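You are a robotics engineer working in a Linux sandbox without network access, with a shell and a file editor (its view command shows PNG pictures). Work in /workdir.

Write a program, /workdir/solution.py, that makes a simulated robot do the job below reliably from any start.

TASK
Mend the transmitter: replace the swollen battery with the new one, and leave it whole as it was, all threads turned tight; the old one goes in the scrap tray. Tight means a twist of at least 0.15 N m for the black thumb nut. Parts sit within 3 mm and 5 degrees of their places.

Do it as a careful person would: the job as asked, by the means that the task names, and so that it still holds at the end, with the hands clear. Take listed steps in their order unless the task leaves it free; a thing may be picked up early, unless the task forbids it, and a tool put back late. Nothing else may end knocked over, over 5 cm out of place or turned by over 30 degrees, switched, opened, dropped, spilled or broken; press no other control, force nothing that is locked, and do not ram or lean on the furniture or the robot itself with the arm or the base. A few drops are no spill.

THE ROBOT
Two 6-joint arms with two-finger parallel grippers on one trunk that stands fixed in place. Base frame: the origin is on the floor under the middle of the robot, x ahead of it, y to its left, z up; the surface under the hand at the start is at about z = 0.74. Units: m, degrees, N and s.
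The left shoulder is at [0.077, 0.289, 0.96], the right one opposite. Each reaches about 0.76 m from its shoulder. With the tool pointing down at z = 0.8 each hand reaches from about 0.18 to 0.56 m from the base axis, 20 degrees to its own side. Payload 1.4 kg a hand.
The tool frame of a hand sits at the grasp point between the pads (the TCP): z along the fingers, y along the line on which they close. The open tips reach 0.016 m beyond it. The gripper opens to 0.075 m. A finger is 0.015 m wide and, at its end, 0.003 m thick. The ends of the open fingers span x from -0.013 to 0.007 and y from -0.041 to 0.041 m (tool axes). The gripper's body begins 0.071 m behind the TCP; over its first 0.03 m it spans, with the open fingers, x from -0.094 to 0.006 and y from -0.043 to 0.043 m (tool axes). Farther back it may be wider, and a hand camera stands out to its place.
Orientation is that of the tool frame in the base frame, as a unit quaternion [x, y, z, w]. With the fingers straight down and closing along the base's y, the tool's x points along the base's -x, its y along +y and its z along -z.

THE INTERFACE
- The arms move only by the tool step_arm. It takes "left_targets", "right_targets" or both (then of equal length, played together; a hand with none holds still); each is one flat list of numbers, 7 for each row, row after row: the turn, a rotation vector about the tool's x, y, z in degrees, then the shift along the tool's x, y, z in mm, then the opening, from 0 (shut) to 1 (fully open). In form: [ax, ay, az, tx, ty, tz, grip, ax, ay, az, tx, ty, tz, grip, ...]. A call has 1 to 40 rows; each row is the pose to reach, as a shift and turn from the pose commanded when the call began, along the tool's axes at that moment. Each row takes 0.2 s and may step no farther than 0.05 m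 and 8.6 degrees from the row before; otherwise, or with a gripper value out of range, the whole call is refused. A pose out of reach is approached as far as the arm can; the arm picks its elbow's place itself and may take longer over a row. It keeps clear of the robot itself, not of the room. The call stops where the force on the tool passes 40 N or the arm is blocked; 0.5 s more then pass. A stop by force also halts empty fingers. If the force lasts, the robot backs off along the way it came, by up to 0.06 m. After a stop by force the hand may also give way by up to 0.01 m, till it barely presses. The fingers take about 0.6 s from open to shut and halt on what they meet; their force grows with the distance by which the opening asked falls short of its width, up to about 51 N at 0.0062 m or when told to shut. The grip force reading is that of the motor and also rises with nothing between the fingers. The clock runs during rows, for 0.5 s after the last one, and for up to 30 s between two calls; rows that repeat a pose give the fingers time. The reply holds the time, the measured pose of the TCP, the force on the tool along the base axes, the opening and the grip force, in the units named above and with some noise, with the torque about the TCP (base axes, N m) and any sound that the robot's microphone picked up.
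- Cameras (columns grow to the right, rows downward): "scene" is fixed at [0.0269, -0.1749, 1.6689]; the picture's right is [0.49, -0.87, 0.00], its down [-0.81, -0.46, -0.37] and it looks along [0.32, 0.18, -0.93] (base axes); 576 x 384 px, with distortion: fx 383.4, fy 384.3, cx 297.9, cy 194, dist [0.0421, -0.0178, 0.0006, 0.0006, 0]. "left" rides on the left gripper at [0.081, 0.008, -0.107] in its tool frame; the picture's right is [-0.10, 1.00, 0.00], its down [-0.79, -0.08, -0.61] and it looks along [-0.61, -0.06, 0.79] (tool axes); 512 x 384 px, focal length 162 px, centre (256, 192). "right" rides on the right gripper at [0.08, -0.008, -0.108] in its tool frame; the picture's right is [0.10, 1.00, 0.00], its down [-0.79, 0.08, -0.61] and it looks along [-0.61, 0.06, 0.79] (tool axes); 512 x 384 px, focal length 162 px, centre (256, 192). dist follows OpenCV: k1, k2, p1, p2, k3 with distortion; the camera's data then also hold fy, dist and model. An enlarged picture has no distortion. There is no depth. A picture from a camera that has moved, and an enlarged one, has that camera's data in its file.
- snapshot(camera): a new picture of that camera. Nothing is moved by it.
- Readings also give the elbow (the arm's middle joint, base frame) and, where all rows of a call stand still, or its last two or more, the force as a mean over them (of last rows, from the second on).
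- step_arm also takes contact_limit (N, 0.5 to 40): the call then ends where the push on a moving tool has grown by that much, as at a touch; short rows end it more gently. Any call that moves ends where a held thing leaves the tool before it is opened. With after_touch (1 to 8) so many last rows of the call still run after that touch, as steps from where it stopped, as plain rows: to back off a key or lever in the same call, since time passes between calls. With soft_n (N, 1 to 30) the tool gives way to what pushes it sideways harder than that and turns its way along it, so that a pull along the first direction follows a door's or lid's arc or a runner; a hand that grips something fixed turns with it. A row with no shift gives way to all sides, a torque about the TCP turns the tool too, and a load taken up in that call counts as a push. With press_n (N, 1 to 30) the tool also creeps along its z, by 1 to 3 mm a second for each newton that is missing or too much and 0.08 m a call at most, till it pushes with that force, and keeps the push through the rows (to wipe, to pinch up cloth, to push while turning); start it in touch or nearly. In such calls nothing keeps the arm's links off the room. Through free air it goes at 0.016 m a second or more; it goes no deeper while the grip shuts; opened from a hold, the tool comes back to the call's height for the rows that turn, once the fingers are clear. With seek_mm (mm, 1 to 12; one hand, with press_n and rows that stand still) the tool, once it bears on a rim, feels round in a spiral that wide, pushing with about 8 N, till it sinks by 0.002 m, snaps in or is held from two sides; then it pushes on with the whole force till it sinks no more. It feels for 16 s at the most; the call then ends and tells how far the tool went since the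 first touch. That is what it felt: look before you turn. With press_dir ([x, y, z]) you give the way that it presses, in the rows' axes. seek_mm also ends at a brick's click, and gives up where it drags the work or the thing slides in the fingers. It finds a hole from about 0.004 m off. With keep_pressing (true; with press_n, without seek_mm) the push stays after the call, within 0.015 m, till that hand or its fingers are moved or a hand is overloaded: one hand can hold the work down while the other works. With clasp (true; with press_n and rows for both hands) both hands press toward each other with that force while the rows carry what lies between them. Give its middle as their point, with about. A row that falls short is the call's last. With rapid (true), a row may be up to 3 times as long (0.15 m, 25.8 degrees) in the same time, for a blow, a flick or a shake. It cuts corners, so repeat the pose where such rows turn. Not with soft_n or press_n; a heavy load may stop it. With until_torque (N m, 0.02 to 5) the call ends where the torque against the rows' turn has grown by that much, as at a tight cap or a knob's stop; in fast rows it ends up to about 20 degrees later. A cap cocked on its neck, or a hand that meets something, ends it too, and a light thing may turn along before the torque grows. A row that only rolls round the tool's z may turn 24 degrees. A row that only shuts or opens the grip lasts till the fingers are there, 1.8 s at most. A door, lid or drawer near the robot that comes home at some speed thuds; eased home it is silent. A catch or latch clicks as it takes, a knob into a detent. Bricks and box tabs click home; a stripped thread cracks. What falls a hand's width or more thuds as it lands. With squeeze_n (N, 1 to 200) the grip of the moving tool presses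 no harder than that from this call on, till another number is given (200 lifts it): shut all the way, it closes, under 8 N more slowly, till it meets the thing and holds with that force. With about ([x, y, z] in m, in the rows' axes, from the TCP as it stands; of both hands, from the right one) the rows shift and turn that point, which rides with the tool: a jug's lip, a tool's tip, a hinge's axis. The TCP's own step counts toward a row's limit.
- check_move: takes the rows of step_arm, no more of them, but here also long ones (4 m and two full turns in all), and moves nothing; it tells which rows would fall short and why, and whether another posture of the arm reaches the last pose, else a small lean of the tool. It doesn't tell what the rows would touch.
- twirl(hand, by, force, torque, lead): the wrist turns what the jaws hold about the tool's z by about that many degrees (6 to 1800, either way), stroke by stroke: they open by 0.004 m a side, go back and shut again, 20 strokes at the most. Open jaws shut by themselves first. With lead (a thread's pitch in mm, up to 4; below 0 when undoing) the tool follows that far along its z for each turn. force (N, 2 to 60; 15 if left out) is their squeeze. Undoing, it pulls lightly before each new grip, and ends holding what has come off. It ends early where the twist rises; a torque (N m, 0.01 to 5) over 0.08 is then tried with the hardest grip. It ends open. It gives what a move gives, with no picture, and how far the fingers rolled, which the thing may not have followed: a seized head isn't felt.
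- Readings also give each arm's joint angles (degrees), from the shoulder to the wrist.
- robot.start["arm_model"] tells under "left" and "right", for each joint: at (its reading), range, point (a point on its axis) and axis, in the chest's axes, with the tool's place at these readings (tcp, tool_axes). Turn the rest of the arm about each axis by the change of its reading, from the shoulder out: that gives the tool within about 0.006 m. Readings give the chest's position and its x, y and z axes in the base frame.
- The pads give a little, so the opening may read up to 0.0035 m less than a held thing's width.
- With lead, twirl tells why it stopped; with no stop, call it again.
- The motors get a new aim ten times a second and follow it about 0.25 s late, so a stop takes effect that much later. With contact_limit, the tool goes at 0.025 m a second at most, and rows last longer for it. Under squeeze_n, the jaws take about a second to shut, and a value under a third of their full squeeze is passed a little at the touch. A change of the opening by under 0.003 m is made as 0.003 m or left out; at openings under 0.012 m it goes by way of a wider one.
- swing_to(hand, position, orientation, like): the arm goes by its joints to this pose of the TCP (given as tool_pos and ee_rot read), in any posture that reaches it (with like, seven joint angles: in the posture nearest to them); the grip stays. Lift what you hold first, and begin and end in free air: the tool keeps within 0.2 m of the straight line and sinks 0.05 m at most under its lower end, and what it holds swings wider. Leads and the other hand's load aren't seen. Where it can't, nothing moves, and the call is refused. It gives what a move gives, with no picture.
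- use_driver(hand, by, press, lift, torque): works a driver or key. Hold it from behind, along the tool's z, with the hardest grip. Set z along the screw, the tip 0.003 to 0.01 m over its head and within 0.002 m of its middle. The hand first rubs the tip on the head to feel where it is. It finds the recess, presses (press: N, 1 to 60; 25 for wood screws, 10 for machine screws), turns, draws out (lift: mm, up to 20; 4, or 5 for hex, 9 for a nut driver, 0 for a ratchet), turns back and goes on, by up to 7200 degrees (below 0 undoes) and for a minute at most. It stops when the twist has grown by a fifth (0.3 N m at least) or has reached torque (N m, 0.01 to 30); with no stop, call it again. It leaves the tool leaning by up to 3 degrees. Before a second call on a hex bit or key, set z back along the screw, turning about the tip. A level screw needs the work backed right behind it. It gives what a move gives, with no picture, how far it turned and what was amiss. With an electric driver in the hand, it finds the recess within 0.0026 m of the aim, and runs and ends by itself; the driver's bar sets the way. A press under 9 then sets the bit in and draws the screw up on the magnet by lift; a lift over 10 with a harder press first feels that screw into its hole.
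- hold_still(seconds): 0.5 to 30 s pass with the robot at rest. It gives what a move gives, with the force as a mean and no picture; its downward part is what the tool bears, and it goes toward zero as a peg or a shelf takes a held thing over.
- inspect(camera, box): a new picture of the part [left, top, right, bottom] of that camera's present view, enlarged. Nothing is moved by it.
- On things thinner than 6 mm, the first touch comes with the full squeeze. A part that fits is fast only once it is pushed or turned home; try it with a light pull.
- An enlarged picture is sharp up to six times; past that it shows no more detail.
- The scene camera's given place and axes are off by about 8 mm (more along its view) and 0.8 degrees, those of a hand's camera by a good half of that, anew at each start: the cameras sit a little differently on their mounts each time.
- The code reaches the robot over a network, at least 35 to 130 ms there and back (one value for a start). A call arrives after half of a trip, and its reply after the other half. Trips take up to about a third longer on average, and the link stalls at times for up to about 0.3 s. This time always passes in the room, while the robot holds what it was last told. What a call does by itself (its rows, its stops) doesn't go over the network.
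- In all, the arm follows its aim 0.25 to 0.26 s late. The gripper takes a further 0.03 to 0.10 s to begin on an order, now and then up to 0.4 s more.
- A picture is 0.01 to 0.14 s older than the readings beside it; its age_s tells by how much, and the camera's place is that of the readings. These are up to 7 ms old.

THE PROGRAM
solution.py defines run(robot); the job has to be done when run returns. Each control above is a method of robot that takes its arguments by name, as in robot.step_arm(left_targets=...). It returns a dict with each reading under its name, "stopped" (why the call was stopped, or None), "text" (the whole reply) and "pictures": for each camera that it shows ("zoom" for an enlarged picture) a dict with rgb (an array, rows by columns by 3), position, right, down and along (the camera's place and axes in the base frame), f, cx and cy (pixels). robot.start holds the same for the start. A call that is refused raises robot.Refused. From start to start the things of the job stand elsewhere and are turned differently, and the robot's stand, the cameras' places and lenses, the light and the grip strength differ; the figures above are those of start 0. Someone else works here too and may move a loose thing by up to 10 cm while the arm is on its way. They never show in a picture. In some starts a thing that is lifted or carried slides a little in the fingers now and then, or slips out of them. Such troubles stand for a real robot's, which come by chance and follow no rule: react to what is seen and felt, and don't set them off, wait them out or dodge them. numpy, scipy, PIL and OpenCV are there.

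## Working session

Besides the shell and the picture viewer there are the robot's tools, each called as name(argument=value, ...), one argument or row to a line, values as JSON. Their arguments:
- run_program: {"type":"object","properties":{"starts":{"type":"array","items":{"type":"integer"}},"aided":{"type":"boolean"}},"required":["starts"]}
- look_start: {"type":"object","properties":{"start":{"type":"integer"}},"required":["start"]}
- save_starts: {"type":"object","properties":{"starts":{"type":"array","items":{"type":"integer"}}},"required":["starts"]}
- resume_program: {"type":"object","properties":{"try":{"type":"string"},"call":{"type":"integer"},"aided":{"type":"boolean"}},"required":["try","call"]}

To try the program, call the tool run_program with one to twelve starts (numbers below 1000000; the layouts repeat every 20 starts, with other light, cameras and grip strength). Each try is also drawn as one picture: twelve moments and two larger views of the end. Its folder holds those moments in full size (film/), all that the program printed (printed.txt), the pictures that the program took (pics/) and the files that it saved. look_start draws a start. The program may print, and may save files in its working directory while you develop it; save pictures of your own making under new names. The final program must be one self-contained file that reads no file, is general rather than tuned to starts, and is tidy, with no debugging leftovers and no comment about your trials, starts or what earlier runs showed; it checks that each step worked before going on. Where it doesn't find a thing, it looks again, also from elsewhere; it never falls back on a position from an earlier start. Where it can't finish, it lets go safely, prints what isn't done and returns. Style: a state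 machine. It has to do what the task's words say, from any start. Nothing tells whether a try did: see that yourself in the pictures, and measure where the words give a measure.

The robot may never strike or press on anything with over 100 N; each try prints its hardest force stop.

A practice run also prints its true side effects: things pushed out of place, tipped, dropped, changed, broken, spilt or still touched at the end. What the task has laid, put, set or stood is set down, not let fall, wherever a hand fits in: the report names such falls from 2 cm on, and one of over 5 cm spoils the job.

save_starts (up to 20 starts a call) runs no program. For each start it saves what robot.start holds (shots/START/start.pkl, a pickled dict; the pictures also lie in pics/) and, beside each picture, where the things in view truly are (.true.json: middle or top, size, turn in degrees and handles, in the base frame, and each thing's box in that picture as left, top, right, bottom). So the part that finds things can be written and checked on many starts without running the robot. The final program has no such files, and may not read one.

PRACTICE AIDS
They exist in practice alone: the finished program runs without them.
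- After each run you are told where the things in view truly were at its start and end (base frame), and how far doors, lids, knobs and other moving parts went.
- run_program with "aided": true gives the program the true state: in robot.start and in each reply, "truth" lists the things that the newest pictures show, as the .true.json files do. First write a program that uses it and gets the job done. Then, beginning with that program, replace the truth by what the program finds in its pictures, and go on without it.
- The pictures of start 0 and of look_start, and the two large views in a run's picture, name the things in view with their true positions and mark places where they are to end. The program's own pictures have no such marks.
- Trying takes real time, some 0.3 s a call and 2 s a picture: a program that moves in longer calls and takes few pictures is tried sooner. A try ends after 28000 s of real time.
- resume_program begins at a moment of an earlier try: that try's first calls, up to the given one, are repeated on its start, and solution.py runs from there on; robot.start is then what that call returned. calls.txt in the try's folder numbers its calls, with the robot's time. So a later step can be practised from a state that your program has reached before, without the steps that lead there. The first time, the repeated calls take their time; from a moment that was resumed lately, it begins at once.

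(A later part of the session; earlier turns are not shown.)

```bash
cd /workdir && cat src/geo.py src/arm.py
```

```text
"""Swap the battery of the transmitter.

Lengths are in mm, angles in degrees, poses are 4x4 matrices in the base frame. The frame of a
thing has its origin in the middle of its underside; on the transmitter, y points to the antennas.
The hand cameras measure every thing by fitting its edges. The job is the state machine in Job.
"""
import itertools

import cv2
import numpy as np
from scipy.spatial import ConvexHull
from scipy.spatial.transform import Rotation

TABLE = 740.0


class Trouble(Exception):
    """A step did not work."""


class Dropped(Trouble):
    """A held thing has left the fingers."""


# ---------------------------------------------------------------- geometry

def pose(R=None, p=(0, 0, 0)):
    T = np.eye(4)
    if R is not None:
        T[:3, :3] = R
    T[:3, 3] = p
    return T


def inv(T):
    return pose(T[:3, :3].T, -T[:3, :3].T @ T[:3, 3])


def turn(vector):
    return cv2.Rodrigues(np.radians(np.asarray(vector, float)))[0]


def turn_of(T):
    return Rotation.from_matrix(T[:3, :3]).as_rotvec(degrees=True)


def flat(x, y, z, yaw=0.0):
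    """A level pose, or a stack of them where the arguments are arrays."""
    x, y, z, yaw = np.broadcast_arrays(x, y, z, np.radians(yaw))
    T = np.zeros(x.shape + (4, 4)) + np.eye(4)
    T[..., 0, 0] = T[..., 1, 1] = np.cos(yaw)
    T[..., 1, 0], T[..., 0, 1] = np.sin(yaw), -np.sin(yaw)
    T[..., :3, 3] = np.stack([x, y, z], -1)
    return T


def raised(T, height):
    return flat(0, 0, height) @ T


def yaw_of(T):
    return np.degrees(np.arctan2(T[1, 0], T[0, 0]))


def tilt_of(T):
    return np.degrees(np.arccos(np.clip(T[2, 2], -1, 1)))


def gap(A, B):
    """The distance of two poses along the table."""
    return np.linalg.norm(A[..., :2, 3] - B[..., :2, 3], axis=-1)


def apply(T, points):
    return np.asarray(points, float) @ np.swapaxes(T[..., :3, :3], -1, -2) + (T[:3, 3] if T.ndim == 2 else T[..., None, :3, 3])


def line(start, goal, step):
    """Poses from start to goal, at most step apart."""
    v, d = turn_of(goal @ inv(start)), goal[:3, 3] - start[:3, 3]
    n = int(np.ceil(max(1, np.linalg.norm(v) / 6.5, np.linalg.norm(d) / step)))
    return np.array([pose(turn(v * k) @ start[:3, :3], start[:3, 3] + d * k) for k in np.arange(1, n + 1) / n])


def box(x, y, w, h, r=0.0, n=3):
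    """The outline of a rectangle whose corners are rounded with radius r."""
    corners = []
    for k, (sx, sy) in enumerate([(1, 1), (-1, 1), (-1, -1), (1, -1)]):
        a = np.radians(90 * k + np.linspace(0, 90, n + 1 if r else 1))
        corners += list(np.c_[x + sx * (w / 2 - r) + r * np.cos(a), y + sy * (h / 2 - r) + r * np.sin(a)])
    return np.array(corners)


def disc(x, y, r, n=24):
    a = np.arange(n) * 2 * np.pi / n
    return np.c_[x + r * np.cos(a), y + r * np.sin(a)]


def at_height(outline, *heights):
    return np.vstack([np.c_[outline, np.full(len(outline), z)] for z in heights])


def solid(points):
    """The bounding planes of a convex body."""
    return np.unique(ConvexHull(points).equations.round(4), axis=0)


def hidden(planes, eye, points):
    """Whether the solid lies between the eye and each point."""
    start, slope = points @ planes[:, :3].T + planes[:, 3] + 0.15, (eye - points) @ planes[:, :3].T
    t = -start / np.where(slope == 0, 1e-9, slope)
    return np.where(slope < 0, t, 0.0).max(1).clip(0) < np.where(slope >= 0, t, 1.0).min(1).clip(None, 1)


DOWN = pose(turn([0, 180, 0]))
from see import *


# ---------------------------------------------------------------- an arm

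OPEN, TIPS = 75.0, 16.0
HAND = np.array([44.0, 0.0, 166.3])    # from the wrist's centre to the TCP, in the tool's axes
WRIST, UPPER_ARM, FOREARM, SHOULDER = 74.0, 264.0, 252.24, 20.0
LOWEST = np.array([-140, -88, 0, -88, -88, -118])
HIGHEST = np.array([140, 118, 161, 88, 88, 118])
STIFFNESS = np.array([80, 80, 80, 10, 10, 10])    # N m per radian
FRICTION = np.array([0.22, 0.65, 0.48, 0.36, 0.3, 0.38])    # how far an aim must lead a joint to move it
SUBSETS = np.array(list(itertools.product((False, True), repeat=6)))


def finger_shape(width):
    shape = Shape()
    for side in (-1, 1):
        corners = np.array([[-26.4, 0.2, -12], [-6.7, 0.2, 16], [6.5, 0.2, 16], [6.5, 2.75, 16], [6.5, 7.65, -11.5], [6.5, 17.4, -35]])
        corners[:, 1] = side * (width / 2 + corners[:, 1])
        shape.edge(corners[::-side], -LIGHT, 1.5, closed=False)
    return shape


def hand_solids(width):
    solids = [solid(at_height(box(-44, 0, 104, 130), -200, -66))]
    for side in (-1, 1):
        for levels in (((17, -7.5, 3.6), (-11.5, -28, 8.5)), ((-11.5, -28, 8.5), (-70, -85, 34))):
            solids.append(solid([(x, side * (width / 2 + y), z) for z, back, thick in levels for x in (back, 7.3) for y in (-0.6, thick)]))
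    return solids


def hand_points(width):
    """The points of fingers, body and camera that would touch something first."""
    half = [(0, width / 2 + 3, 16), (6.5, width / 2 + 8, -12), (-27, width / 2 + 8, -12), (-55, width / 2 + 15, -42),
            (6.5, width / 2 + 18, -38), (6, 45, -68), (-94, 45, -71), (-100, 45, -150), (50, 15, -115), (80, 22, -90), (102, 22, -110)]
    return np.array([(x, side * y, z) for x, y, z in half for side in (-1, 1)])


class Arm:
    """One arm with its camera.

    Its joints are the base's turn, shoulder, elbow, and the wrist's pitch, swing and roll. `read` is
    the tool's pose by the motors, `tool` the same corrected by what the camera saw. The aims sent to
    the motors lead each joint by its friction, which is learnt on the way."""

    def __init__(self, robot, side, top):
        self.robot, self.side, self.top = robot, side, top
        points = np.array(robot.start['arm_model'][side]['point']) + robot.start['chest position']
        self.base = 1000 * np.append(points[0, :2], points[1, 2])
        self.lean, self.lift = np.eye(3), 0.0
        self.band = np.array([-FRICTION, FRICTION])
        self.grip, self.load, self.held = OPEN, None, None
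        self.note(robot.start)
        self.aim = self.q
        self.mount, self.mount_quality = inv(self.read) @ View(robot.start['pictures'][side]).told, 0.5

    def note(self, reply):
        self.reply = reply
        self.read = pose(Rotation.from_quat(reply[self.side + '_ee_rot']).as_matrix(), 1000 * np.array(reply[self.side + '_tool_pos']))
        self.q = self.inverse(self.read, exact=False)
        self.width = 1000 * reply[self.side + '_grip_width']

    # Kinematics.

    def forward(self, q):
        base, shoulder, elbow, pitch, swing, roll = q
        angles = np.array([shoulder, shoulder + elbow, shoulder + elbow + pitch - 166.24])
        lengths, a = np.array([UPPER_ARM, FOREARM, -WRIST]), np.radians(angles)
        wrist = pose(turn([0, angles[2], 0]) @ turn([swing, 0, 0]) @ turn([0, 0, roll]), (SHOULDER + lengths @ np.sin(a), 0, lengths @ np.cos(a)))
        return flat(*self.base, base) @ wrist @ DOWN @ pose(None, HAND)

    def inverse(self, T, exact=True):
        """The joints for a pose or a stack of poses; the elbow is negative where it is out of reach."""
        w = T[..., :3, 3] - T[..., :3, :3] @ HAND - self.base
        base = np.arctan2(w[..., 1], w[..., 0])
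        R = (flat(0, 0, 0, -np.degrees(base)) @ T @ DOWN)[..., :3, :3]
        pitch = np.arctan2(R[..., 0, 2], R[..., 2, 2])
        x, z = np.hypot(w[..., 0], w[..., 1]) - SHOULDER + WRIST * np.sin(pitch), w[..., 2] + WRIST * np.cos(pitch)
        cosine = (x ** 2 + z ** 2 - UPPER_ARM ** 2 - FOREARM ** 2) / (2 * UPPER_ARM * FOREARM)
        elbow = np.arccos(cosine.clip(-1, 1)) - exact * (cosine - 1).clip(0)
        shoulder = np.arctan2(x, z) - np.arctan2(FOREARM * np.sin(elbow), UPPER_ARM + FOREARM * np.cos(elbow))
        return np.degrees(np.stack([base, shoulder, elbow, pitch - shoulder - elbow + np.radians(166.24),
                                    -np.arcsin(R[..., 1, 2].clip(-1, 1)), np.arctan2(R[..., 1, 0], R[..., 1, 1])], -1))

    def jacobian(self, q):
        T = self.forward(q)
        moved = [self.forward(q + 0.01 * d) for d in np.eye(6)]
        return 100 * np.array([np.r_[M[:3, 3] - T[:3, 3], turn_of(M @ inv(T))] for M in moved]).T

    def bearing(self, T):
        return np.degrees(np.arctan2(T[..., 1, 3] - self.base[1], T[..., 0, 3] - self.base[0]))

    def leaning(self, T):
        """The turn by which the tool truly differs from its reading at T."""
        R = flat(0, 0, 0, self.bearing(T))[..., :3, :3]
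        return R @ self.lean @ np.swapaxes(R, -1, -2)

    def true(self, read):
        return pose(self.leaning(read) @ read[:3, :3], read[:3, 3] + (0, 0, self.lift))

    @property
    def tool(self):
        return self.true(self.read)

    @property
    def eye(self):
        return self.tool @ self.mount

    def joints_for(self, T):
        read = raised(T, -self.lift)
        read[..., :3, :3] = np.swapaxes(self.leaning(T), -1, -2) @ T[..., :3, :3]
        return self.inverse(read)

    def spare(self, T):
        """How far the joints are from their ends at T; a stretched elbow counts as one."""
        q = self.joints_for(T)
        return np.minimum((q - LOWEST) * (1, 1, 0.3, 1, 1, 1), HIGHEST - q).min(-1)

    def level(self, seen, height):
        """Correct lean and lift from a level thing at that height, seen at this pose by the camera."""
        R = turn([0, 0, self.bearing(self.read)])
        self.lean = R.T @ turn(np.degrees(np.cross((self.eye @ seen)[:3, 2], [0, 0, 1]))) @ R @ self.lean
        self.lift += height - (self.eye @ seen)[2, 3]

    # Motion.

    def send(self, aims, grips=None, **options):
        """Play joint aims, a row for each or more where they lie far apart. False if it was stopped."""
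        rows, last, pace = [], self.aim, 3 if options.get('rapid') else 1
        for q, grip in zip(aims, grips or [self.grip] * len(aims)):
            q = q.clip(LOWEST + (1, 1, 3, 1, 1, 1), HIGHEST - 1)
            D = inv(self.forward(last)) @ self.forward(q)
            n = int(max(np.linalg.norm(turn_of(D)) / 8.2, np.linalg.norm(D[:3, 3]) / 46) / pace) + 1
            rows += [(last + (q - last) * k / n, grip) for k in range(1, n + 1)]
            last = q
        for k in range(0, len(rows), 40):
            origin, numbers, before = inv(self.forward(self.aim)), [], (self.aim, self.grip)
            for self.aim, self.grip in rows[k:k + 40]:
                D = origin @ self.forward(self.aim)
                numbers += [float(x) for x in (*turn_of(D), *D[:3, 3], self.grip / OPEN)]
            try:
                self.note(self.robot.step_arm(**{self.side + '_targets': numbers}, **options))
            except self.robot.Refused as refusal:
                self.aim, self.grip = before
                raise Trouble(f'a move was refused: {refusal}')
            trace_move(self)
            if self.reply['stopped'] or 'out of reach' in self.reply['text']:
                self.aim = self.q
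                return False
        return True

    def aims_for(self, route, push=None):
        """Aims that take the joints along the route while the tool pushes with that force and torque."""
        q, lead, aims = self.q, (self.aim - self.q).clip(*self.band), []
        for goal in route:
            lead = np.where(goal - q > 0.015, self.band[1], np.where(goal - q < -0.015, self.band[0], lead))
            torque = 0 if push is None else self.jacobian(goal).T @ (np.array(push) * ([0.18 / np.pi] * 3 + [1] * 3))
            q = goal
            aims.append(q + lead + np.degrees(torque / STIFFNESS))
        return aims

    def route(self, poses):
        if self.spare(poses).min() < 0.5:
            raise Trouble(f'the {self.side} arm cannot reach {poses[-1][:3, 3].round()}')
        return list(self.joints_for(poses))

    def go(self, route, learn=0.0, push=None, **options):
        start, aims = self.q, self.aims_for(route, push)
        whole = self.send(aims + aims[-1:] * (learn > 0), **options)
        if self.load and self.width < self.load.width_in_hand - 2.5:
            raise Dropped(f'the {self.load.name} has left the fingers')
        if not whole:
            raise Trouble(f'the {self.side} arm was stopped: {self.reply["stopped"]}')
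        last = route[-1] - ([start] + route)[-2]
        for edge, way in zip(self.band, (-1, 1)):
            lead = way * (way * (self.aim - self.q)).clip(-0.5 * FRICTION, 3 * FRICTION)
            edge += learn * (way * last > 0.015) * (lead - edge)
        self.band[1] = np.maximum(self.band[1], self.band[0] + 0.4 * FRICTION)

    def move(self, goal, step=20.0, **options):
        self.go(self.route(line(self.tool, goal, step)), **options)

    def nudge(self, goal, learn=0.9):
        """A fine move. Each joint that moves adds an error, more so when it turns back: use the best few."""
        weights = np.array([1, 1, 0.6, 0.7, 0.7, 1.1])
        J = self.jacobian(self.q) * weights[:, None]
        wanted = J @ (self.route(goal[None])[0] - self.q)
        lead, options = self.aim - self.q - self.band.mean(0), []
        for subset in SUBSETS:
            d = np.linalg.lstsq(J * subset + 0.0, wanted, rcond=1e-4)[0] * subset
            scatter = np.linalg.norm(J, axis=0) * FRICTION * np.where(d * lead > 0, 0.06, 0.2) * subset
            options.append((np.sum((J @ d - wanted) ** 2) + np.sum(scatter ** 2) + 0.3 * np.sum(d.clip(-1, 1) ** 2), d))
        d = min(options, key=lambda option: option[0])[1]
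        if d.any():
            self.go([self.q + d / 2, self.q + d], learn)
        return d.any()

    def settle(self, goal, within=0.8):
        for _ in range(4):
            if np.linalg.norm((goal[:3, 3] - self.tool[:3, 3]) * (1, 1, 0.7)) < within and np.linalg.norm(turn_of(goal @ inv(self.tool))) < 1.2 * within:
                return
            if not self.nudge(goal):
                return

    def post(self, bearing, radius=300, height=280):
        """A pose high above the table; the bearing counts away from the other arm."""
        return flat(*self.base[:2], TABLE, bearing * np.sign(self.base[1])) @ flat(radius, 0, height) @ pose(turn([0, -10, 0])) @ DOWN

    def travel(self, goal, height):
        """Go to the goal by way of that height, in an arc round the arm's base that keeps a load level."""
        step, ends = 28 if self.load else 42, (self.tool, goal)
        a, b = (np.array([np.linalg.norm(T[:2, 3] - self.base[:2]), self.bearing(T), T[2, 3], self.joints_for(T)[[0, 5]].sum()]) for T in ends)
        slants = [flat(0, 0, 0, -yaw) @ pose(T[:3, :3]) for T, yaw in zip(ends, (a[3], b[3]))]
        change = turn_of(slants[1] @ inv(slants[0]))
        n = int(max(np.linalg.norm((goal - self.tool)[:3, 3]) / step, np.hypot(b[3] - a[3], np.linalg.norm(change)) / 7)) + 2
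        arc = []
        for k in np.linspace(0, 1, n + 1):
            k -= np.sin(2 * np.pi * k) / 12
            radius, bearing, z, yaw = a + (b - a) * k
            arc.append(flat(*self.base[:2], max(z, height), bearing) @ flat(radius, 0, 0, yaw - bearing) @ pose(turn(k * change)) @ slants[0])
        arc = self.drawn_in(np.array(arc))
        self.go(self.route(np.concatenate([line(self.tool, arc[0], step), arc[1:], line(arc[-1], goal, step / 2)])), learn=0.3)

    def drawn_in(self, path):
        """The path, drawn in towards the arm's base where it is out of reach or meets something tall."""
        points = np.vstack([hand_points(self.grip)] + ([apply(self.held, self.load.corners())] if self.load else []))
        depths = np.arange(0, 250, 3.0)

        def drawn(depth):
            moved = path + 0 * depth[..., None, None]
            moved[..., :3, 3] -= flat(0, 0, 0, self.bearing(path))[:, :3, 0] * depth[..., None]
            return moved

        choices = drawn(depths[:, None] + np.zeros(len(path)))
        needed = depths[((self.joints_for(choices)[..., 2] > 10) & self.top.clear(apply(choices, points))).argmax(0)]
        steps = np.arange(len(path))
        return drawn((needed - 30 * (np.abs(steps - steps[:, None]) - 1).clip(0)).max(1))

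    def touch_down(self, most):
        """Sink in small steps till the tool is borne. False if it meets nothing within that depth."""
        for _ in range(int(most / 3) + 1):
            before, aim = self.read[2, 3], self.aim
            step = self.inverse(raised(self.read, -3)) - self.q
            lead = np.where(step > 0.015, np.maximum(aim - self.q, self.band[1]), np.where(step < -0.015, np.minimum(aim - self.q, self.band[0]), aim - self.q))
            if not self.send([self.q + lead + step]):
                raise Trouble(f'the {self.side} arm was stopped: {self.reply["stopped"]}')
            if before - self.read[2, 3] < 0.9:
                return True
        return False

    def jaws(self, width, **options):
        """Open or shut the fingers, with the arm at ease."""
        self.send([self.q + (self.aim - self.q).clip(*self.band)], [width], **options)

    # The camera.

    def picture(self, points=None, margin=10):
        """The whole view, or the part that holds these points enlarged."""
        if points is None:
            return View(self.robot.snapshot(camera=self.side)['pictures'][self.side])
        P = apply(inv(self.eye), points)
        uv = P[:, :2] / np.maximum(P[:, 2:], 20) * 162 + (256, 192)
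        low, high = (uv.min(0) - margin).clip(0, (512, 384)), (uv.max(0) + margin).clip(0, (512, 384))
        half = min(256, max((high[0] - low[0]) / 2, (high[1] - low[1]) * 2 / 3, 44)) * np.array([1, 0.75])
        middle = ((low + high) / 2).clip(half, (512, 384) - half)
        corners = [int(round(x)) for x in (*(middle - half), *(middle + half))]
        return View(self.robot.inspect(camera=self.side, box=corners)['pictures']['zoom'])

    def covers(self, thing=None):
        """What hides a thing from the camera: the hand and its load."""
        back = inv(self.mount)
        return [(hand_solids(self.width), back)] + ([(self.load.cover, back @ self.held)] if self.load not in (None, thing) else [])

    def calibrate(self):
        """Find where the camera truly sits from the outline of the fingers."""
        shape = finger_shape(self.width)
        view = self.picture(apply(self.tool, shape.points), 16)
        T, quality = fit(view, shape, inv(self.mount), (), (15, 15, 15, 0.6, 0.6, 0.6), (40, 30, 20, 14, 10, 7, 5, 3, 3))
        trace('calibrate', self.side, quality)
        if quality > self.mount_quality:
            self.mount, self.mount_quality = inv(T), quality
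```

```bash
cd /workdir && cat src/see.py src/things.py
```

```text
from geo import *


# ---------------------------------------------------------------- seeing

# Weights of red, green and blue under which the inside of an edge is brighter than its outside.
LIGHT = np.array([1, 1, 1]) / 3
WHITE = np.array([0.7, 0.3, 0.0])
BLUE = np.array([0.0, -1.0, 0.72])
ORANGE = np.array([1.0, 0.0, -1.0])
GREEN = np.array([-0.5, 1.0, -0.5])
RED = np.array([1.0, -1.0, 0.0])
BEIGE = np.array([0.2, 0.8, -0.8])


class View:
    """A picture of a hand camera."""

    def __init__(self, picture):
        self.rgb, self.f = picture['rgb'], picture['f']
        self.centre = np.array([picture['cx'], picture['cy']]) - 0.5
        axes = np.array([picture['right'], picture['down'], picture['along']]).T
        self.told = pose(Rotation.from_matrix(axes).as_matrix(), 1000 * np.array(picture['position']))
        self.size = np.array(self.rgb.shape[1::-1])
        self.blurs = {}

    def smooth(self, sigma):
        if sigma not in self.blurs:
            self.blurs[sigma] = cv2.GaussianBlur(self.rgb.astype(np.float32), (0, 0), sigma)
        return self.blurs[sigma]

    def project(self, points):
        return points[..., :2] / np.maximum(points[..., 2:], 1.0) * self.f + self.centre

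    def shows(self, points, covers=()):
        """Which points lie in the picture and behind none of the covers: pairs of solids and their pose."""
        uv = self.project(points)
        ok = (points[:, 2] > 20) & (uv > 3).all(1) & (uv < self.size - 4).all(1)
        for solids, T in covers:
            back = inv(T)
            for planes in solids:
                ok[ok] = ~hidden(planes, back[:3, 3], apply(back, points[ok]))
        return ok

    def mask(self, colour):
        """The pixels of a named colour, told by the logarithms of their ratios."""
        r, g, b = np.log(self.smooth(0.6) + 4).transpose(2, 0, 1)
        warm, cold, bright = r - g, b - g, np.maximum(r, np.maximum(g, b))
        top = (warm < -0.13) & (cold > 0.08) & (cold < 0.42)
        bright -= np.median(bright[top]) if top.mean() > 0.05 else 5.1
        return {'table': top & (bright > -1.1),
                'white': (np.abs(warm) < 0.12) & (np.abs(cold) < 0.12) & (bright > -0.35),
                'orange': (warm > 0.3) & (warm < 0.95) & (cold < -0.45),
                'green': (warm < -0.15) & (cold < -0.1),
                'red': (warm > 0.6) & (cold > -0.35),
                'blue': (cold > 0.52) & (cold + warm > 0.1),
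                'black': bright < -1.15}[colour]

    def blobs(self, colour):
        """The ray to each patch of a colour, and its area at unit distance."""
        _, _, stats, middles = cv2.connectedComponentsWithStats(self.mask(colour).astype(np.uint8))
        return [(np.append((uv - self.centre) / self.f, 1), area / self.f ** 2)
                for uv, area in zip(middles[1:], stats[1:, 4]) if area >= 6]


def sample(image, uv):
    uv = uv.astype(np.float32)
    return cv2.remap(image, uv[..., 0], uv[..., 1], cv2.INTER_LINEAR, borderMode=cv2.BORDER_REPLICATE)


class Shape:
    """What a thing looks like: edge points, bodies that show a silhouette, and solids that hide."""

    def __init__(self):
        self.points, self.tangents, self.contrasts = np.zeros((3, 0, 3))
        self.bodies, self.solids = [], []

    def edge(self, corners, contrast, step=3.0, closed=True):
        for a, b in zip(corners, np.roll(corners, -1, 0) if closed else corners[1:]):
            length = np.linalg.norm(b - a)
            n = max(1, round(length / step))
            self.points = np.vstack([self.points, a + (b - a) * (np.arange(n)[:, None] + 0.5) / n])
            self.tangents = np.vstack([self.tangents, np.tile((b - a) / length, (n, 1))])
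            self.contrasts = np.vstack([self.contrasts, np.tile(contrast, (n, 1))])
        return self

    def loop(self, outline, z, contrast, step=3.0):
        return self.edge(at_height(outline, z), contrast, step)

    def body(self, corners, contrast, step=1.5):
        self.bodies.append((corners, contrast, step))
        return self

    def block(self, outline, bottom, top):
        self.solids.append(solid(at_height(outline, bottom, top)))
        return self

    def add(self, other, T):
        self.points = np.vstack([self.points, apply(T, other.points)])
        self.tangents = np.vstack([self.tangents, other.tangents @ T[:3, :3].T])
        self.contrasts = np.vstack([self.contrasts, other.contrasts])
        self.bodies += [(apply(T, corners), *rest) for corners, *rest in other.bodies]
        self.solids += [planes @ inv(T) for planes in other.solids]
        return self

    def seen_from(self, eye):
        """The shape with the silhouettes of its bodies turned into edges."""
        seen = Shape().add(self, np.eye(4))
        for corners, contrast, step in self.bodies:
            ahead = corners.mean(0) - eye
            right = np.cross(ahead, [0.01, 0.02, 1.0])
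            rays = (corners - eye) @ np.array([right, np.cross(right, ahead), ahead]).T
            seen.edge(corners[ConvexHull(rays[:, :2] / rays[:, 2:]).vertices], contrast, step)
        return seen


def edges_in(view, shape, T, covers=()):
    """The visible edge points of a shape at T: their indices, pixels and inward normals."""
    points = apply(T, shape.points)
    i = np.flatnonzero(view.shows(points, [(shape.solids, T), *covers]))
    uv = view.project(points[i])
    along = view.project(points[i] + 0.1 * shape.tangents[i] @ T[:3, :3].T) - uv
    return i, uv, np.c_[along[:, 1], -along[:, 0]] / (np.linalg.norm(along, axis=1)[:, None] + 1e-9)


def match(view, uv, normals, contrasts, reach):
    """The offset along each normal to the nearest good edge, and its strength."""
    step = 0.5 if reach <= 8 else 1.0
    s = np.arange(-reach - 2 * step, reach + 2.01 * step, step)
    colours = sample(view.smooth(0.7 if reach <= 8 else 1.2), uv[:, None] + s[None, :, None] * normals[:, None])
    level = np.einsum('nsc,nc->ns', colours, contrasts)
    rise = (level[:, 2:] - level[:, :-2]) / (2 * step)
    a, b, c, s = rise[:, :-2], rise[:, 1:-1], rise[:, 2:], s[2:-2]
    merit = np.where((b >= a) & (b > c), np.sqrt(b.clip(0)) * np.exp(-0.5 * (s / (0.7 * reach)) ** 2), 0)
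    n, k = np.arange(len(uv)), merit.argmax(1)
    a, b, c = a[n, k], b[n, k], c[n, k]
    offset = s[k] + step * 0.5 * (a - c) / np.minimum(a - 2 * b + c, -1e-6)
    return offset.clip(-reach, reach), np.where(merit[n, k] > 0, b, 0)


def fit(view, shape, start, covers, doubt, reaches=(14, 10, 7, 5, 3, 3)):
    """The pose, in the camera's frame, that lays the shape on the picture's edges, and the share that fits.

    doubt tells how far the start may be off in each shift and turn, along the shape's axes."""
    T, firm = start, 1 / np.square(doubt)
    for reach in reaches:
        i, uv, normals = edges_in(view, shape, T, covers)
        if len(i) < 8:
            return T, 0.0
        offset, strength = match(view, uv, normals, shape.contrasts[i], reach)
        found, trust = uv + offset[:, None] * normals, (strength / 4).clip(0, 1) ** 2
        for _ in range(5):
            P = apply(T, shape.points[i])
            error = ((found - view.project(P)) * normals).sum(1)
            slope = np.c_[normals, -(normals * P[:, :2]).sum(1) / P[:, 2]] * view.f / P[:, 2:] @ T[:3, :3]
            J = np.c_[slope, np.radians(np.cross(shape.points[i], slope))]
            weight = trust * (P[:, 2] / view.f / (1 + (error / (0.25 * reach)) ** 2) / 0.6) ** 2
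            back = inv(T) @ start
            d = np.linalg.solve(J.T @ (J * weight[:, None]) + np.diag(firm),
                                J.T @ (weight * error) + firm * np.r_[back[:3, 3], turn_of(back)])
            T = T @ pose(turn(d[3:]), d[:3])
    return T, float(np.mean(trust * (np.abs(error) < np.maximum(1.3, 0.5 * view.f / P[:, 2]))))


def scan(view, shape, T, span, yaws):
    """The likeliest poses of the shape within span of T in its own plane, turned by any of the yaws."""
    middle = shape.seen_from(inv(T)[:3, 3]).points
    scale = view.f / max(apply(T, middle.mean(0))[2], 20)
    step = max(1.0, min(3.0, np.linalg.norm(middle.std(0)) / 8), 1.5 / scale)
    sigma = round(max(1.0, 0.6 * step * scale), 1)
    gx, gy = (cv2.Sobel(view.smooth(sigma), -1, *d) * sigma / 8 for d in ((1, 0), (0, 1)))
    s = np.arange(-np.ceil(span / step), np.ceil(span / step) + 1) * step
    shifts = np.array([(x, y, 0) for x in s for y in s if np.hypot(x, y) <= span + step])
    found = []
    for yaw in yaws:
        S = T @ flat(0, 0, 0, yaw)
        seen = shape.seen_from(inv(S)[:3, 3])
        i, _, normals = edges_in(view, seen, S)
        if len(i) < 8:
            continue
        some = np.linspace(0, len(i) - 1, min(len(i), 160)).astype(int)
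        i, normals = i[some], normals[some]
        uv = view.project(apply(S, seen.points[i]) + (shifts @ S[:3, :3].T)[:, None])
        rise = np.einsum('snc,nc->sn', sample(gx, uv) * normals[:, :1] + sample(gy, uv) * normals[:, 1:], seen.contrasts[i])
        rise[((uv < 0) | (uv > view.size)).any(2)] = 0
        score = np.tanh(rise / 12).mean(1)
        found.append((score.max(), S @ pose(None, shifts[score.argmax()])))
    return [S for _, S in sorted(found, key=lambda f: -f[0])[:3]]


def locate(view, shape, guess, covers, doubt, span=0, yaws=(0,)):
    """The best fit of the shape near a guess, and its quality."""
    best, starts = (guess, 0.0), scan(view, shape, guess, span, yaws) if span else [guess]
    for again in (False, True):
        for start in scan(view, shape, best[0], 8, (-3, 0, 3)) if again else starts:
            found = fit(view, shape.seen_from(inv(start)[:3, 3]), start, covers, doubt)
            if found[1] > best[1] + 0.1 * again:
                best = found
            if best[1] > 0.8:
                return best
    return best
from arm import *


# ---------------------------------------------------------------- the things

STICKS, STUDS = [(-58, 16), (58, 16)], [(-62, -40), (62, -40)]
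RIM = box(0, 0, 190, 130, 23.6, 4)
LUG = box(0, -2.5, 15, 14)
ANY = 99.0


def grasp(x, y, z, yaw, tilt=0, sideways=0):
    """The tool's pose with the fingertips at a point. A positive tilt lowers the camera."""
    return flat(x, y, z, yaw) @ pose(turn([sideways, 0, 0]) @ turn([0, -tilt, 0])) @ DOWN @ pose(None, (0, 0, -TIPS))


def turned(profile):
    """The corners of a round body with these radii at these heights."""
    return np.vstack([at_height(disc(0, 0, radius), z) for radius, z in profile])


def plate_shape():
    shape = Shape().loop(RIM, 5, WHITE, 4).loop(box(0, 27.9, 47.8, 33.8), 5, -LIGHT)
    shape.loop(box(0, -32, 43.2, 18.3), 5, -np.array([0, 0.3, 0.7]))
    for x in range(-18, 19, 6):
        shape.loop(box(x, -55, 1.85, 7.9), 5, -LIGHT, 4)
    for x, y in STICKS:
        shape.loop(disc(x, y, 21.9), 5, -LIGHT)
    return shape.block(LUG, 5, 23)


def housing_shape():
    shape = Shape().loop(RIM, 34, WHITE, 4).loop(box(0, 0, 183.5, 123.6, 20.3, 4), 34, -LIGHT, 4)
    for x, y in STICKS:
        shape.body(at_height(box(x, y, 36, 36, 3, 2), 6.6, 26.8), -LIGHT, 3)
    for x, y, w, h in ((0, 63.5, 150, 2.5), (0, -63.5, 150, 2.5), (93.5, 0, 2.5, 90), (-93.5, 0, 2.5, 90)):
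        shape.block(box(x, y, w, h), 0, 33.5)
    return shape


def board_shape():
    shape = Shape().loop(box(0, 0, 56.1, 117, 3, 2), 1.7, GREEN).loop(box(0, 28, 40.25, 26.3), 16, LIGHT, 2)
    return shape.block(box(0, 28, 45, 31), 2, 15.5).block(box(0, -32, 40, 16), 4, 18)


def battery_shape():
    return Shape().loop(box(0, 26.8, 33.2, 12.8), 18, RED, 2)


class Thing:
    """Something that is looked at. Its place is 'loose', 'seat', 'tray' or 'hand'."""

    middle = (0, 0)                   # of its outline
    doubt = (ANY, ANY, 8, 5, 5, ANY)  # of its pose before a look
    yaws = range(0, 360, 6)           # that look different
    patch_span = 16                   # how far its middle may be from that of its colour
    sight = 250                       # within which it shows how the camera leans
    pose, place, spot = None, 'loose', None

    def dots(self):
        """Points all over the underside."""
        axes = [middle + np.linspace(-size, size, size // 40 + 2) / 2 for middle, size in zip(self.middle, self.size)]
        return np.array(list(itertools.product(*axes, [0])))

    def corners(self, margin=0):
        return at_height(box(*self.middle, self.size[0] + 2 * margin, self.size[1] + 2 * margin), 0, self.size[2])

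    def distance(self, T, points):
        """How far the points are from the outline of the thing at T."""
        beyond = np.abs(apply(inv(T), points)[..., :2] - self.middle) - np.array(self.size[:2]) / 2
        return np.linalg.norm(beyond.clip(0), axis=-1)


class Tray(Thing):
    name, size, floor = 'scrap tray', (130, 110, 28), 4
    colour, patch, patch_span = 'red', (14000, 14), 30    # area and height of what shows that colour
    shape = Shape().body(at_height(box(0, 0, 130, 110, 8), 0, 28), RED, 4)
    yaws, sight = range(0, 180, 6), 0


class Part(Thing):
    """Something that is handled. It has a seat in the transmitter and engages `entry` above it."""

    place, fast, squeeze = 'seat', True, 30
    doubt_in_hand, far_grasps, sunk, lead_in = (5, 5, 5, 5, 5, 5), [], 0, 45

    def __init__(self, name, x=0, y=0):
        self.name, self.seat = name, flat(x, y, self.level)
        self.cover = [solid(self.corners())]


class Round(Part):
    doubt, yaws, sight = (ANY, ANY, 3, 1, 1, 0.1), (0,), 0
    keys = np.zeros((1, 3))
    grasps = [(grasp(0, 0, 0, yaw), 0) for yaw in range(0, 360, 30)]    # each with its cost
    doubt_in_hand, opening = (1, 1, 1.5, 1, 1, 0.1), 38

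    def __init__(self, *arguments):
        super().__init__(*arguments)
        self.cover = [solid(corners) for corners, _, _ in self.shape.bodies]


class Knob(Round):
    size, level, entry, width_in_hand = (25, 25, 18), 41, 9, 23.5
    colour, patch = 'blue', (700, 12)
    shape = Shape().body(turned([(10.95, -0.3), (12.6, 15), (12.6, 16.3), (9.5, 18)]), BLUE)
    sunk = 3


class Nut(Round):
    size, level, entry, width_in_hand = (23, 23, 14), 39, 13, 21.2
    colour, patch = 'black', (550, 9)
    shape = Shape().body(turned([(11.15, 3.8), (11.15, 13)]), -LIGHT)
    thread = sunk = 4.8


class Plate(Part):
    size, level, entry, width_in_hand, opening, squeeze = (190, 130, 23), 34, 18, 15.3, 30, 200
    colour, patch, patch_span = 'white', (18000, 5), 45
    shape, keys = plate_shape(), at_height(STUDS, 0)
    grasps = [(grasp(0, -2.5, 9.5, 90, 20), 0)]

    def __init__(self, name):
        super().__init__(name)
        self.cover = [solid(at_height(RIM, 0, 5))]


class Board(Part):
    size, level, entry, width_in_hand, opening = (56, 117, 18), 26, 8, 45.3, 58
    colour, patch, patch_span = 'green', (3500, 2), 30
    shape, keys = board_shape(), at_height([(12, -53), (-22, 53)], 0)
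    grasps = [(grasp(0, 28, 4 + tilt / 8, 90, tilt), tilt / 4) for tilt in (0, 8, 16)]


class Pad(Part):
    size, level, entry, width_in_hand, opening, squeeze = (46, 24, 17), 27.7, 5, 40, 56, 10
    colour, patch = 'orange', (1200, 10)
    shape = Shape().body(np.vstack([at_height(box(0, 0, 46.3, 24.25), 0, 3.5), at_height(box(0, 0, 41, 17), 16.3)]), ORANGE, 2)
    doubt, yaws, sight = (ANY, ANY, 2, 2, 2, ANY), range(0, 180, 6), 0
    keys = at_height(box(0, 0, 46, 24), 0)
    grasps = [(grasp(0, 0, 6, yaw, tilt), tilt / 4) for yaw in (90, 270) for tilt in (0, 15)]


class Battery(Part):
    size, level, entry, width_in_hand, opening = (36, 70, 18), 5, 8, 36, 52
    grasps = [(grasp(0, 0, 5 + abs(tilt) / 10, yaw, tilt), abs(tilt) / 4) for yaw in (90, 270) for tilt in (-12, 0, 12, 24)]
    keys = at_height(box(0, 0, 26, 50), 0)
    far_grasps = [(grasp(0, -way * y, 7, 90 * way, tilt), tilt / 3) for way in (1, -1) for y, tilt in ((8, 28), (14, 33), (20, 37), (22, 42))]
    far_grasps += [(grasp(0, 0, 8 + tilt / 15, yaw, tilt, sideways), 20 + tilt / 4) for yaw in (90, 270) for tilt in (0, 12, 24) for sideways in (-14, 14)]


class NewBattery(Battery):
    colour, patch, place = 'green', (2400, 14), 'loose'
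    shape = battery_shape().body(at_height(box(0, 0, 36, 70), 0, 18), GREEN, 2)


class OldBattery(Battery):
    colour, patch, patch_span = 'red', (420, 18), 34
    shape = battery_shape().loop(box(0, 0, 36, 70), 18, BEIGE, 2)


class Transmitter(Thing):
    name, size, middle = 'transmitter', (194, 205, 59), (0, 37.5)
    colour, patch, patch_span = 'orange', (800, 42), 42
    housing = housing_shape()
    width_in_hand, opening, squeeze, cover = 14.8, 30, 200, []
    grasps = [(grasp(0, -2.5, 43.5, yaw, tilt), tilt / 4) for yaw in range(0, 360, 90) for tilt in (0, 10, 20, 30)]

    def __init__(self):
        self.knobs = [Knob('stick knob', *xy) for xy in STICKS]
        self.nuts = [Nut('thumb nut', *xy) for xy in STUDS]
        self.plate, self.board, self.pad = Plate('face plate'), Board('screen board'), Pad('key pad', 0, -32)
        self.old, self.new = OldBattery('swollen battery'), NewBattery('new battery')
        self.parts = self.knobs + self.nuts + [self.plate, self.pad, self.board, self.old, self.new]

    @property
    def shape(self):
        if self.plate.place != 'seat':
            shape = Shape().add(self.housing, np.eye(4))
            return shape.add(self.board.shape, self.board.seat) if self.board.place == 'seat' else shape
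        shape = Shape().add(self.plate.shape, self.plate.seat)
        shape.solids += [part.cover[0] @ inv(part.seat) for part in self.knobs + self.nuts if part.place == 'seat']
        return shape


class Top:
    """A map of the table's top in cells of 10 mm, each judged from the nearest view of it."""

    CELLS = np.stack(np.meshgrid(np.arange(0, 1000, 10), np.arange(-800, 810, 10), TABLE, indexing='ij'), -1)[:, :, 0]

    def __init__(self):
        self.range = np.full(self.CELLS.shape[:2], 900.0)
        self.bare, self.white = np.zeros((2, *self.range.shape), bool)
        self.to_edge, self.to_tall = 0 * self.range, self.range.copy()

    def note(self, view, eye, covers, transmitter):
        points = apply(inv(eye), self.CELLS)
        distance = np.linalg.norm(points, axis=2)
        seen = view.shows(points.reshape(-1, 3), covers).reshape(distance.shape) & (distance < self.range)
        u, v = view.project(points[seen]).round().astype(int).T
        self.range[seen], self.bare[seen], self.white[seen] = distance[seen], view.mask('table')[v, u], view.mask('white')[v, u]
        self.white[transmitter.plate.distance(transmitter.pose, self.CELLS) < 50] = False
        _, patches, stats, _ = cv2.connectedComponentsWithStats(cv2.morphologyEx(self.bare.astype(np.uint8), cv2.MORPH_OPEN, np.ones((5, 5))))
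        top = self.hull(np.isin(patches, 1 + np.flatnonzero(stats[1:, 4] > 150)))
        tall = cv2.morphologyEx((self.white * top).astype(np.uint8), cv2.MORPH_CLOSE, np.ones((7, 7))) * ~self.bare
        tall = cv2.morphologyEx(tall, cv2.MORPH_OPEN, np.ones((5, 5)))
        self.to_edge, self.to_tall = (10 * cv2.distanceTransform(free, cv2.DIST_L2, 5).clip(0, 90) for free in (top, 1 - tall))

    @staticmethod
    def hull(mask):
        filled = np.zeros(mask.shape, np.uint8)
        return cv2.fillConvexPoly(filled, cv2.convexHull(cv2.findNonZero(mask.astype(np.uint8))), 1) if mask.any() else filled

    @staticmethod
    def at(field, points):
        i, j = np.moveaxis((points[..., :2] / 10 + (0.5, 80.5)).astype(int).clip(0, np.array(field.shape) - 1), -1, 0)
        return field[i, j]

    def clear(self, points):
        """Whether a set of points keeps off what is tall."""
        return self.at(self.to_tall, points).min(-1) > 15
```

```bash
cd /workdir && sed -n 1,330p src/job.py
```

```text
from things import *


# ---------------------------------------------------------------- the job

CRUISE = TABLE + 105
POSTS = (55, 15, -25)                    # bearings from which an arm looks over the table
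STROKE = np.linspace(-114, 114, 13)      # the hand's turn on a nut, anticlockwise


def back(distance):
    return pose(None, (0, 0, -distance))


def down(force):
    return 0, 0, -force, 0, 0, 0


class Scene:
    """What is known of the things, and how it is brought up to date."""

    def __init__(self, robot):
        self.top = Top()
        self.arms = [Arm(robot, side, self.top) for side in ('left', 'right')]
        self.body, self.tray = Transmitter(), Tray()
        self.active = None

    def others(self, *apart):
        """What stands on the table."""
        return [thing for thing in (self.body, self.tray, *self.body.parts)
                if thing.place == 'loose' and thing.pose is not None and thing not in apart]

    def use(self, arm):
        """Only one arm is out over the table at a time."""
        if self.active not in (arm, None):
            self.active.travel(self.active.post(25, 230, 220), CRUISE + 30)
        self.active = arm

    def measure(self, arm, thing, guess, doubt, span=0, yaws=(0,), view=None):
        """The pose of a thing in the camera's frame, or None if it is not near the guess."""
        view = view or arm.picture(apply(guess, thing.corners(span)), 6)
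        shape, covers, guess = thing.shape, arm.covers(thing), inv(arm.eye) @ guess
        seen, quality = locate(view, shape, guess, covers, doubt, span, yaws)
        trace_fit(arm, thing.name, view, shape, guess, seen, covers, quality)
        return seen if quality > 0.6 else None

    def accept(self, arm, thing, seen):
        """Note where a thing was seen. If it lies flat on the table, it also shows how the camera leans."""
        T = arm.eye @ seen
        if thing is self.body or (seen[2, 3] < thing.sight and abs(T[2, 3] - TABLE) < 12 and tilt_of(T) < 7 and not self.inside(T)):
            arm.level(seen, TABLE)
            T = flat(*(arm.eye @ seen)[:3, 3], yaw_of(arm.eye @ seen))
        thing.pose = T
        for part in self.body.parts:
            if thing is self.body and part.place == 'seat':
                part.pose = T @ part.seat

    def inside(self, T):
        """The transmitter or the tray, if T lies over one of them."""
        if self.body.pose is not None and self.body.plate.distance(self.body.pose, T[:3, 3]) == 0:
            return self.body
        if self.tray.pose is not None and self.tray.distance(self.tray.pose, T[:3, 3]) == 0:
            return self.tray

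    def look(self, arm, thing, span=0):
        yaws = (0, -6, 6) if span > 12 and len(thing.yaws) > 1 else (0,)
        seen = self.measure(arm, thing, thing.pose, thing.doubt, span, yaws)
        if seen is not None:
            self.accept(arm, thing, seen)
        return seen is not None

    def see(self, arm, thing, span=0):
        if not (self.look(arm, thing, span) or self.look(arm, thing, span + 20)):
            raise Trouble(f'the {thing.name} is not where it was')

    def see_load(self, arm, doubt=None):
        """Measure how the load sits in the fingers."""
        part = arm.load
        seen = self.measure(arm, part, arm.tool @ arm.held, doubt or part.doubt_in_hand)
        if seen is None:
            seen = self.measure(arm, part, arm.tool @ arm.held, (ANY, ANY, 8, 10, 10, part.doubt[5]), 12)
        if seen is None:
            raise Trouble(f'the {part.name} is not seen in the fingers')
        arm.held = arm.mount @ seen

    def overlook(self, arm):
        """Look at the transmitter from above."""
        self.use(arm)
        above = flat(*self.body.pose[:3, 3], arm.bearing(self.body.pose)) @ grasp(25, 0, 115, 0)
        arm.travel(arm.drawn_in(above[None])[0], CRUISE)
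        if not self.look(arm, self.body, 40):
            self.search(arm, self.body)

    def spot(self, arm, view, thing, within=700):
        """Look closely at each patch in a wide view that could be the thing."""
        eye, (area, height), places = arm.eye, thing.patch, []
        for ray, size in view.blobs(thing.colour):
            way = eye[:3, :3] @ ray
            depth = (TABLE + height - eye[2, 3]) / min(way[2], -1e-3)
            place = eye[:3, 3] + depth * way
            twin = any(type(other) is type(thing) and gap(other.pose, pose(None, place)) < 20 for other in self.others(thing))
            if depth * np.linalg.norm(way) < within and 0.3 < size * depth ** 2 / abs(way[2]) / area < 3 and not twin:
                places.append(place)
        for place in sorted(places, key=lambda p: np.linalg.norm(p - (eye if thing.pose is None else thing.pose)[:3, 3]))[:4]:
            span = thing.patch_span
            close = arm.picture(place + at_height(disc(0, 0, span + 0.45 * max(thing.size)), -height, 10), 4)
            for stretch in (0, -0.07, 0.07):
                guess = flat(*(place + stretch * (place - eye[:3, 3]) - (0, 0, height)))
                seen = self.measure(arm, thing, guess, (ANY, ANY, 15, *thing.doubt[3:]), span, thing.yaws, close)
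                if seen is not None and tilt_of(eye @ seen) < 12 and abs((eye @ seen)[2, 3] - TABLE) < 55:
                    self.accept(arm, thing, seen)
                    return True
        return False

    def search(self, arm, thing):
        """Look for a thing from here, then from all the posts of both arms."""
        if self.spot(arm, arm.picture(), thing):
            return
        for seeker in sorted(self.arms, key=lambda other: other is not arm):
            self.use(seeker)
            for bearing in sorted(POSTS, key=lambda bearing: 0 if thing.pose is None else gap(seeker.post(bearing), thing.pose)):
                seeker.travel(seeker.post(bearing), CRUISE + 30)
                if self.spot(seeker, seeker.picture(), thing):
                    return
        raise Trouble(f'the {thing.name} is nowhere to be seen')

    def survey(self):
        """Look over the table with both hands, find the things and draw the map."""
        views, nearest = [], {thing: 800 for thing in (self.body, self.tray, self.body.new)}
        for arm in self.arms:
            self.use(arm)
            arm.calibrate()
            levelled = False
            for bearing in POSTS:
                arm.travel(arm.post(bearing), CRUISE + 30)
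                if arm.mount_quality < 0.85:
                    arm.calibrate()
                view = arm.picture()
                views.append((arm, arm.read, view))
                for thing, distance in nearest.items():
                    first = thing is self.body and not levelled
                    if self.spot(arm, view, thing, 800 if first else 0.85 * distance):
                        nearest[thing], levelled = np.linalg.norm((thing.pose - arm.eye)[:3, 3]), levelled or first
        for thing in nearest:
            if thing.pose is None:
                self.search(self.active, thing)
        for arm, read, view in views:
            eye = arm.true(read) @ arm.mount
            self.top.note(view, eye, arm.covers(), self.body)
        trace_survey(self, views)


class Planner(Scene):
    """Chooses arms, grasps and places by what they cost."""

    def strain(self, arm, tools, *apart):
        """The cost of working at each tool pose: infinite where the joints or the hand lack room."""
        spare = np.minimum(arm.spare(tools), arm.spare(tools @ back(30)))
        points = apply(tools, hand_points(50))
        clear = (spare > 4) & self.top.clear(points) & (points[..., 4:, 2] > TABLE + 10).all(-1)
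        for thing in self.others(*apart):
            clear &= ((thing.distance(thing.pose, points) > 6) | (points[..., 2] > TABLE + thing.size[2] + 4)).all(-1)
        return np.where(clear, 100 / spare.clip(4, 25), np.inf)

    def crowding(self, thing, poses):
        """The cost of laying a thing at each pose: infinite where it has no room."""
        points = apply(poses, thing.dots())
        room = np.minimum(Top.at(self.top.to_edge, points) - 20, Top.at(self.top.to_tall, points) - 10)
        taken = [(other, other.pose) for other in self.others(thing)]
        taken += [(part, part.spot) for part in self.body.parts if part is not thing and part.spot is not None]
        for other, T in taken:
            room = np.minimum(room, other.distance(T, points))
        room = room.min(-1)
        return np.where(room > 14, (28 - room).clip(0), np.inf)

    def spots(self, arm, part):
        """The free poses of a part on the table near an arm, and their costs."""
        cells = Top.CELLS[::2, ::2].reshape(-1, 3)
        radius = np.linalg.norm(cells[:, :2] - arm.base[:2], axis=1)
        x, y, z = cells[(radius > 240) & (radius < 540)].T
        poses = flat(x[:, None], y[:, None], TABLE, np.arange(0, 360, 30)).reshape(-1, 4, 4)
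        costs = self.crowding(part, poses)
        return poses[costs < np.inf], costs[costs < np.inf]

    def goals(self, arm, part, to):
        """The poses at which a part may end, and their costs."""
        if to == 'table':
            poses, costs = self.spots(arm, part)
            other, = (other for other in self.arms if other is not arm)
            shared = (540 - np.linalg.norm(poses[:, :2, 3] - other.base[:2], axis=1)).clip(0)
            return poses, costs + gap(poses, self.body.pose) / 25 + shared / 12
        if to == 'tray':
            return flat(*self.tray.pose[:2, 3], TABLE + self.tray.floor, np.arange(0, 360, 15)), np.zeros(24)
        turns = np.arange(0, 360, 30) if isinstance(part, Round) else np.zeros(1)
        return self.body.pose @ part.seat @ flat(0, 0, 0, turns), 0 * turns

    def puts(self, arm, part, to, goals, grip):
        """The cost of putting the part at each goal with this grasp."""
        poses, costs = goals
        host = {'seat': self.body, 'tray': self.tray}.get(to)
        return costs + self.strain(arm, poses @ grip, part, host) * (2 if to == 'seat' else 1)

    def picks(self, arm, part, grasps):
        """The grasps that the arm can take on the part, the cheapest first."""
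        host = self.inside(part.pose)
        options = [(cost + self.strain(arm, part.pose @ grip, part, host), grip) for grip, cost in grasps]
        return sorted((option for option in options if option[0] < np.inf), key=lambda option: option[0])

    def choose(self, part, to):
        """The arm, grasp, destination and goals for an errand, or for its first leg if it needs two."""
        arms = self.arms if isinstance(part, Battery) else [self.worker]
        ends = {arm: self.goals(arm, part, to) for arm in arms}
        grasps = part.grasps + part.far_grasps * (not self.inside(part.pose))
        options = [(np.inf,)]
        for arm in arms:
            for cost, grip in self.picks(arm, part, part.grasps if to == 'seat' else grasps)[:3 if to == 'table' else None]:
                options.append((cost + self.puts(arm, part, to, ends[arm], grip).min(initial=np.inf), arm, grip, to, ends[arm]))
        if min(option[0] for option in options) > (30 if to != 'table' else 1000):
            lasts = [(arm, grip, cost + self.puts(arm, part, to, ends[arm], grip).min(initial=np.inf)) for arm in arms for grip, cost in part.grasps]
            for arm in self.arms:
                picks = self.picks(arm, part, grasps)[:3]
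                if picks:
                    poses, costs = self.spots(arm, part)
                    seconds = [cost + self.strain(second, poses @ grip, part) for second, grip, cost in lasts if cost < np.inf]
                    goals = poses, costs + np.min(seconds + [costs + np.inf], 0) + gap(poses, part.pose) / 100
                    options += [(10 + cost + self.puts(arm, part, 'table', goals, grip).min(initial=np.inf), arm, grip, 'table', goals) for cost, grip in picks]
        cost, *plan = min(options, key=lambda option: option[0])
        if cost == np.inf:
            raise Trouble(f'no way is seen to bring the {part.name} to the {to}')
        trace('plan', part.name, to, cost, plan[0].side, plan[1], plan[2])
        return plan

    def labour(self, arm, poses):
        """The worst strain of the work on the transmitter at each pose."""
        worst = []
        for part in (self.body.plate, self.body.board, self.body.old):
            worst.append(np.min([self.strain(arm, poses @ part.seat @ grip, *self.others()) for grip, _ in part.grasps[:4]], 0))
        for part in self.body.knobs + self.body.nuts:
            seats = poses @ part.seat
            turns = [flat(*np.moveaxis(seats[..., :3, 3], -1, 0), arm.bearing(seats) + yaw) @ grasp(0, 0, 6, 0) for yaw in (-75, 0, 75)]
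            strains = [self.strain(arm, tools, *self.others()) for tools in turns]
            worst.append(np.max(strains, 0) if isinstance(part, Nut) else np.min(strains, 0))
        return np.max(worst, 0)

    def workplace(self):
        """The arm that is to do the work, and where the transmitter has to stand for it."""
        body = self.body
        strain, arm = min(((self.labour(arm, body.pose), arm) for arm in self.arms), key=lambda option: option[0])
        trace('labour', [self.labour(arm, body.pose).round(1) for arm in self.arms])
        if strain < 11:
            return arm, body.pose
        x, y, yaw = (axis.ravel() for axis in np.meshgrid(np.arange(-200, 101, 20), np.arange(-200, 201, 20), np.arange(-60, 61, 15)))
        poses, halfway = (flat(body.pose[0, 3] + k * x, body.pose[1, 3] + k * y, TABLE, yaw_of(body.pose) + k * yaw) for k in (1, 0.5))
        costs = self.crowding(body, poses) / 2 + np.hypot(x, y) / 12 + np.abs(yaw) / 8
        free = (costs < np.inf) & (self.crowding(body, halfway) <= max(14, self.crowding(body, body.pose)))
        poses, costs, options = poses[free], costs[free], [(3 * strain + 20, arm, body.pose)]
        for arm in self.arms:
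            for cost, grip in self.picks(arm, body, body.grasps)[:2] * len(poses[:1]):
                total = cost + costs + 3 * self.labour(arm, poses) + self.strain(arm, poses @ grip, body)
                options.append((total.min(), arm, poses[total.argmin()]))
        cost, arm, goal = min(options, key=lambda option: option[0])
        trace('workplace', cost, arm.side, goal)
        if cost == np.inf:
            raise Trouble('the transmitter is out of reach')
        return arm, goal

    def reserve(self):
        """Keep places for the big parts before the small ones are laid down."""
        for part in (self.body.plate, self.body.board):
            goals = self.goals(self.worker, part, 'table')
            costs = self.puts(self.worker, part, 'table', goals, part.grasps[0][0])
            if costs.min(initial=np.inf) == np.inf:
                raise Trouble(f'there is no room for the {part.name}')
            part.spot = goals[0][costs.argmin()]


class Job(Planner):
    """The state machine: each state is a method that returns the next one."""

    def __init__(self, robot):
        super().__init__(robot)
        self.worker = self.home = self.bench = None
        self.arm = self.part = self.to = self.grip = self.targets = None
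        self.troubles = self.plans = 0

    def run(self, state):
        while state:
            trace_state(self, state)
            try:
                state = state()
            except Trouble as trouble:
                print(f'{state.__name__}: {trouble}')
                self.troubles += 1
                state = self.recover if self.troubles < 15 else self.finish if state != self.finish else None

    def errand(self):
        """The next part to handle and where it is to go."""
        body = self.body
        if body.old.place != 'tray' or body.new.place != 'seat':
            for part in body.knobs + body.nuts + [body.plate, body.board, body.old]:
                if part.place == 'seat' or part.place == 'loose' and self.inside(part.pose) is body:
                    return part, 'tray' if part is body.old else 'table'
            return (body.old, 'tray') if body.old.place != 'tray' else (body.new, 'seat')
        for part in [body.board, body.pad, body.plate] + body.nuts + body.knobs:
            if part.place != 'seat' or not part.fast:
                return part, 'seat'
        return None, None

    # Before and after the work.

    def prepare(self):
        self.survey()
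        arm = min(self.arms, key=lambda arm: np.linalg.norm(arm.base[:2] - self.body.pose[:2, 3]))
        self.overlook(arm)
        self.home = self.body.pose
        self.worker, self.bench = self.workplace()
        return self.slide if gap(self.bench, self.home) > 0 else self.lay_out

    def slide(self):
        """Take the transmitter by its lug and slide it to the bench, bearing half of its weight."""
        arm, body = self.worker, self.body
        self.use(arm)
        options = [(cost + self.strain(arm, self.bench @ grip, body), grip) for cost, grip in self.picks(arm, body, body.grasps)]
        cost, grip = min(options + [(np.inf, None)], key=lambda option: option[0])
        if cost == np.inf:
            raise Trouble('the lug is out of reach')
        arm.grip = body.opening
        arm.travel(body.pose @ grip @ back(45), CRUISE)
        self.see(arm, body, 30)
        self.reach(arm, body, grip)
```

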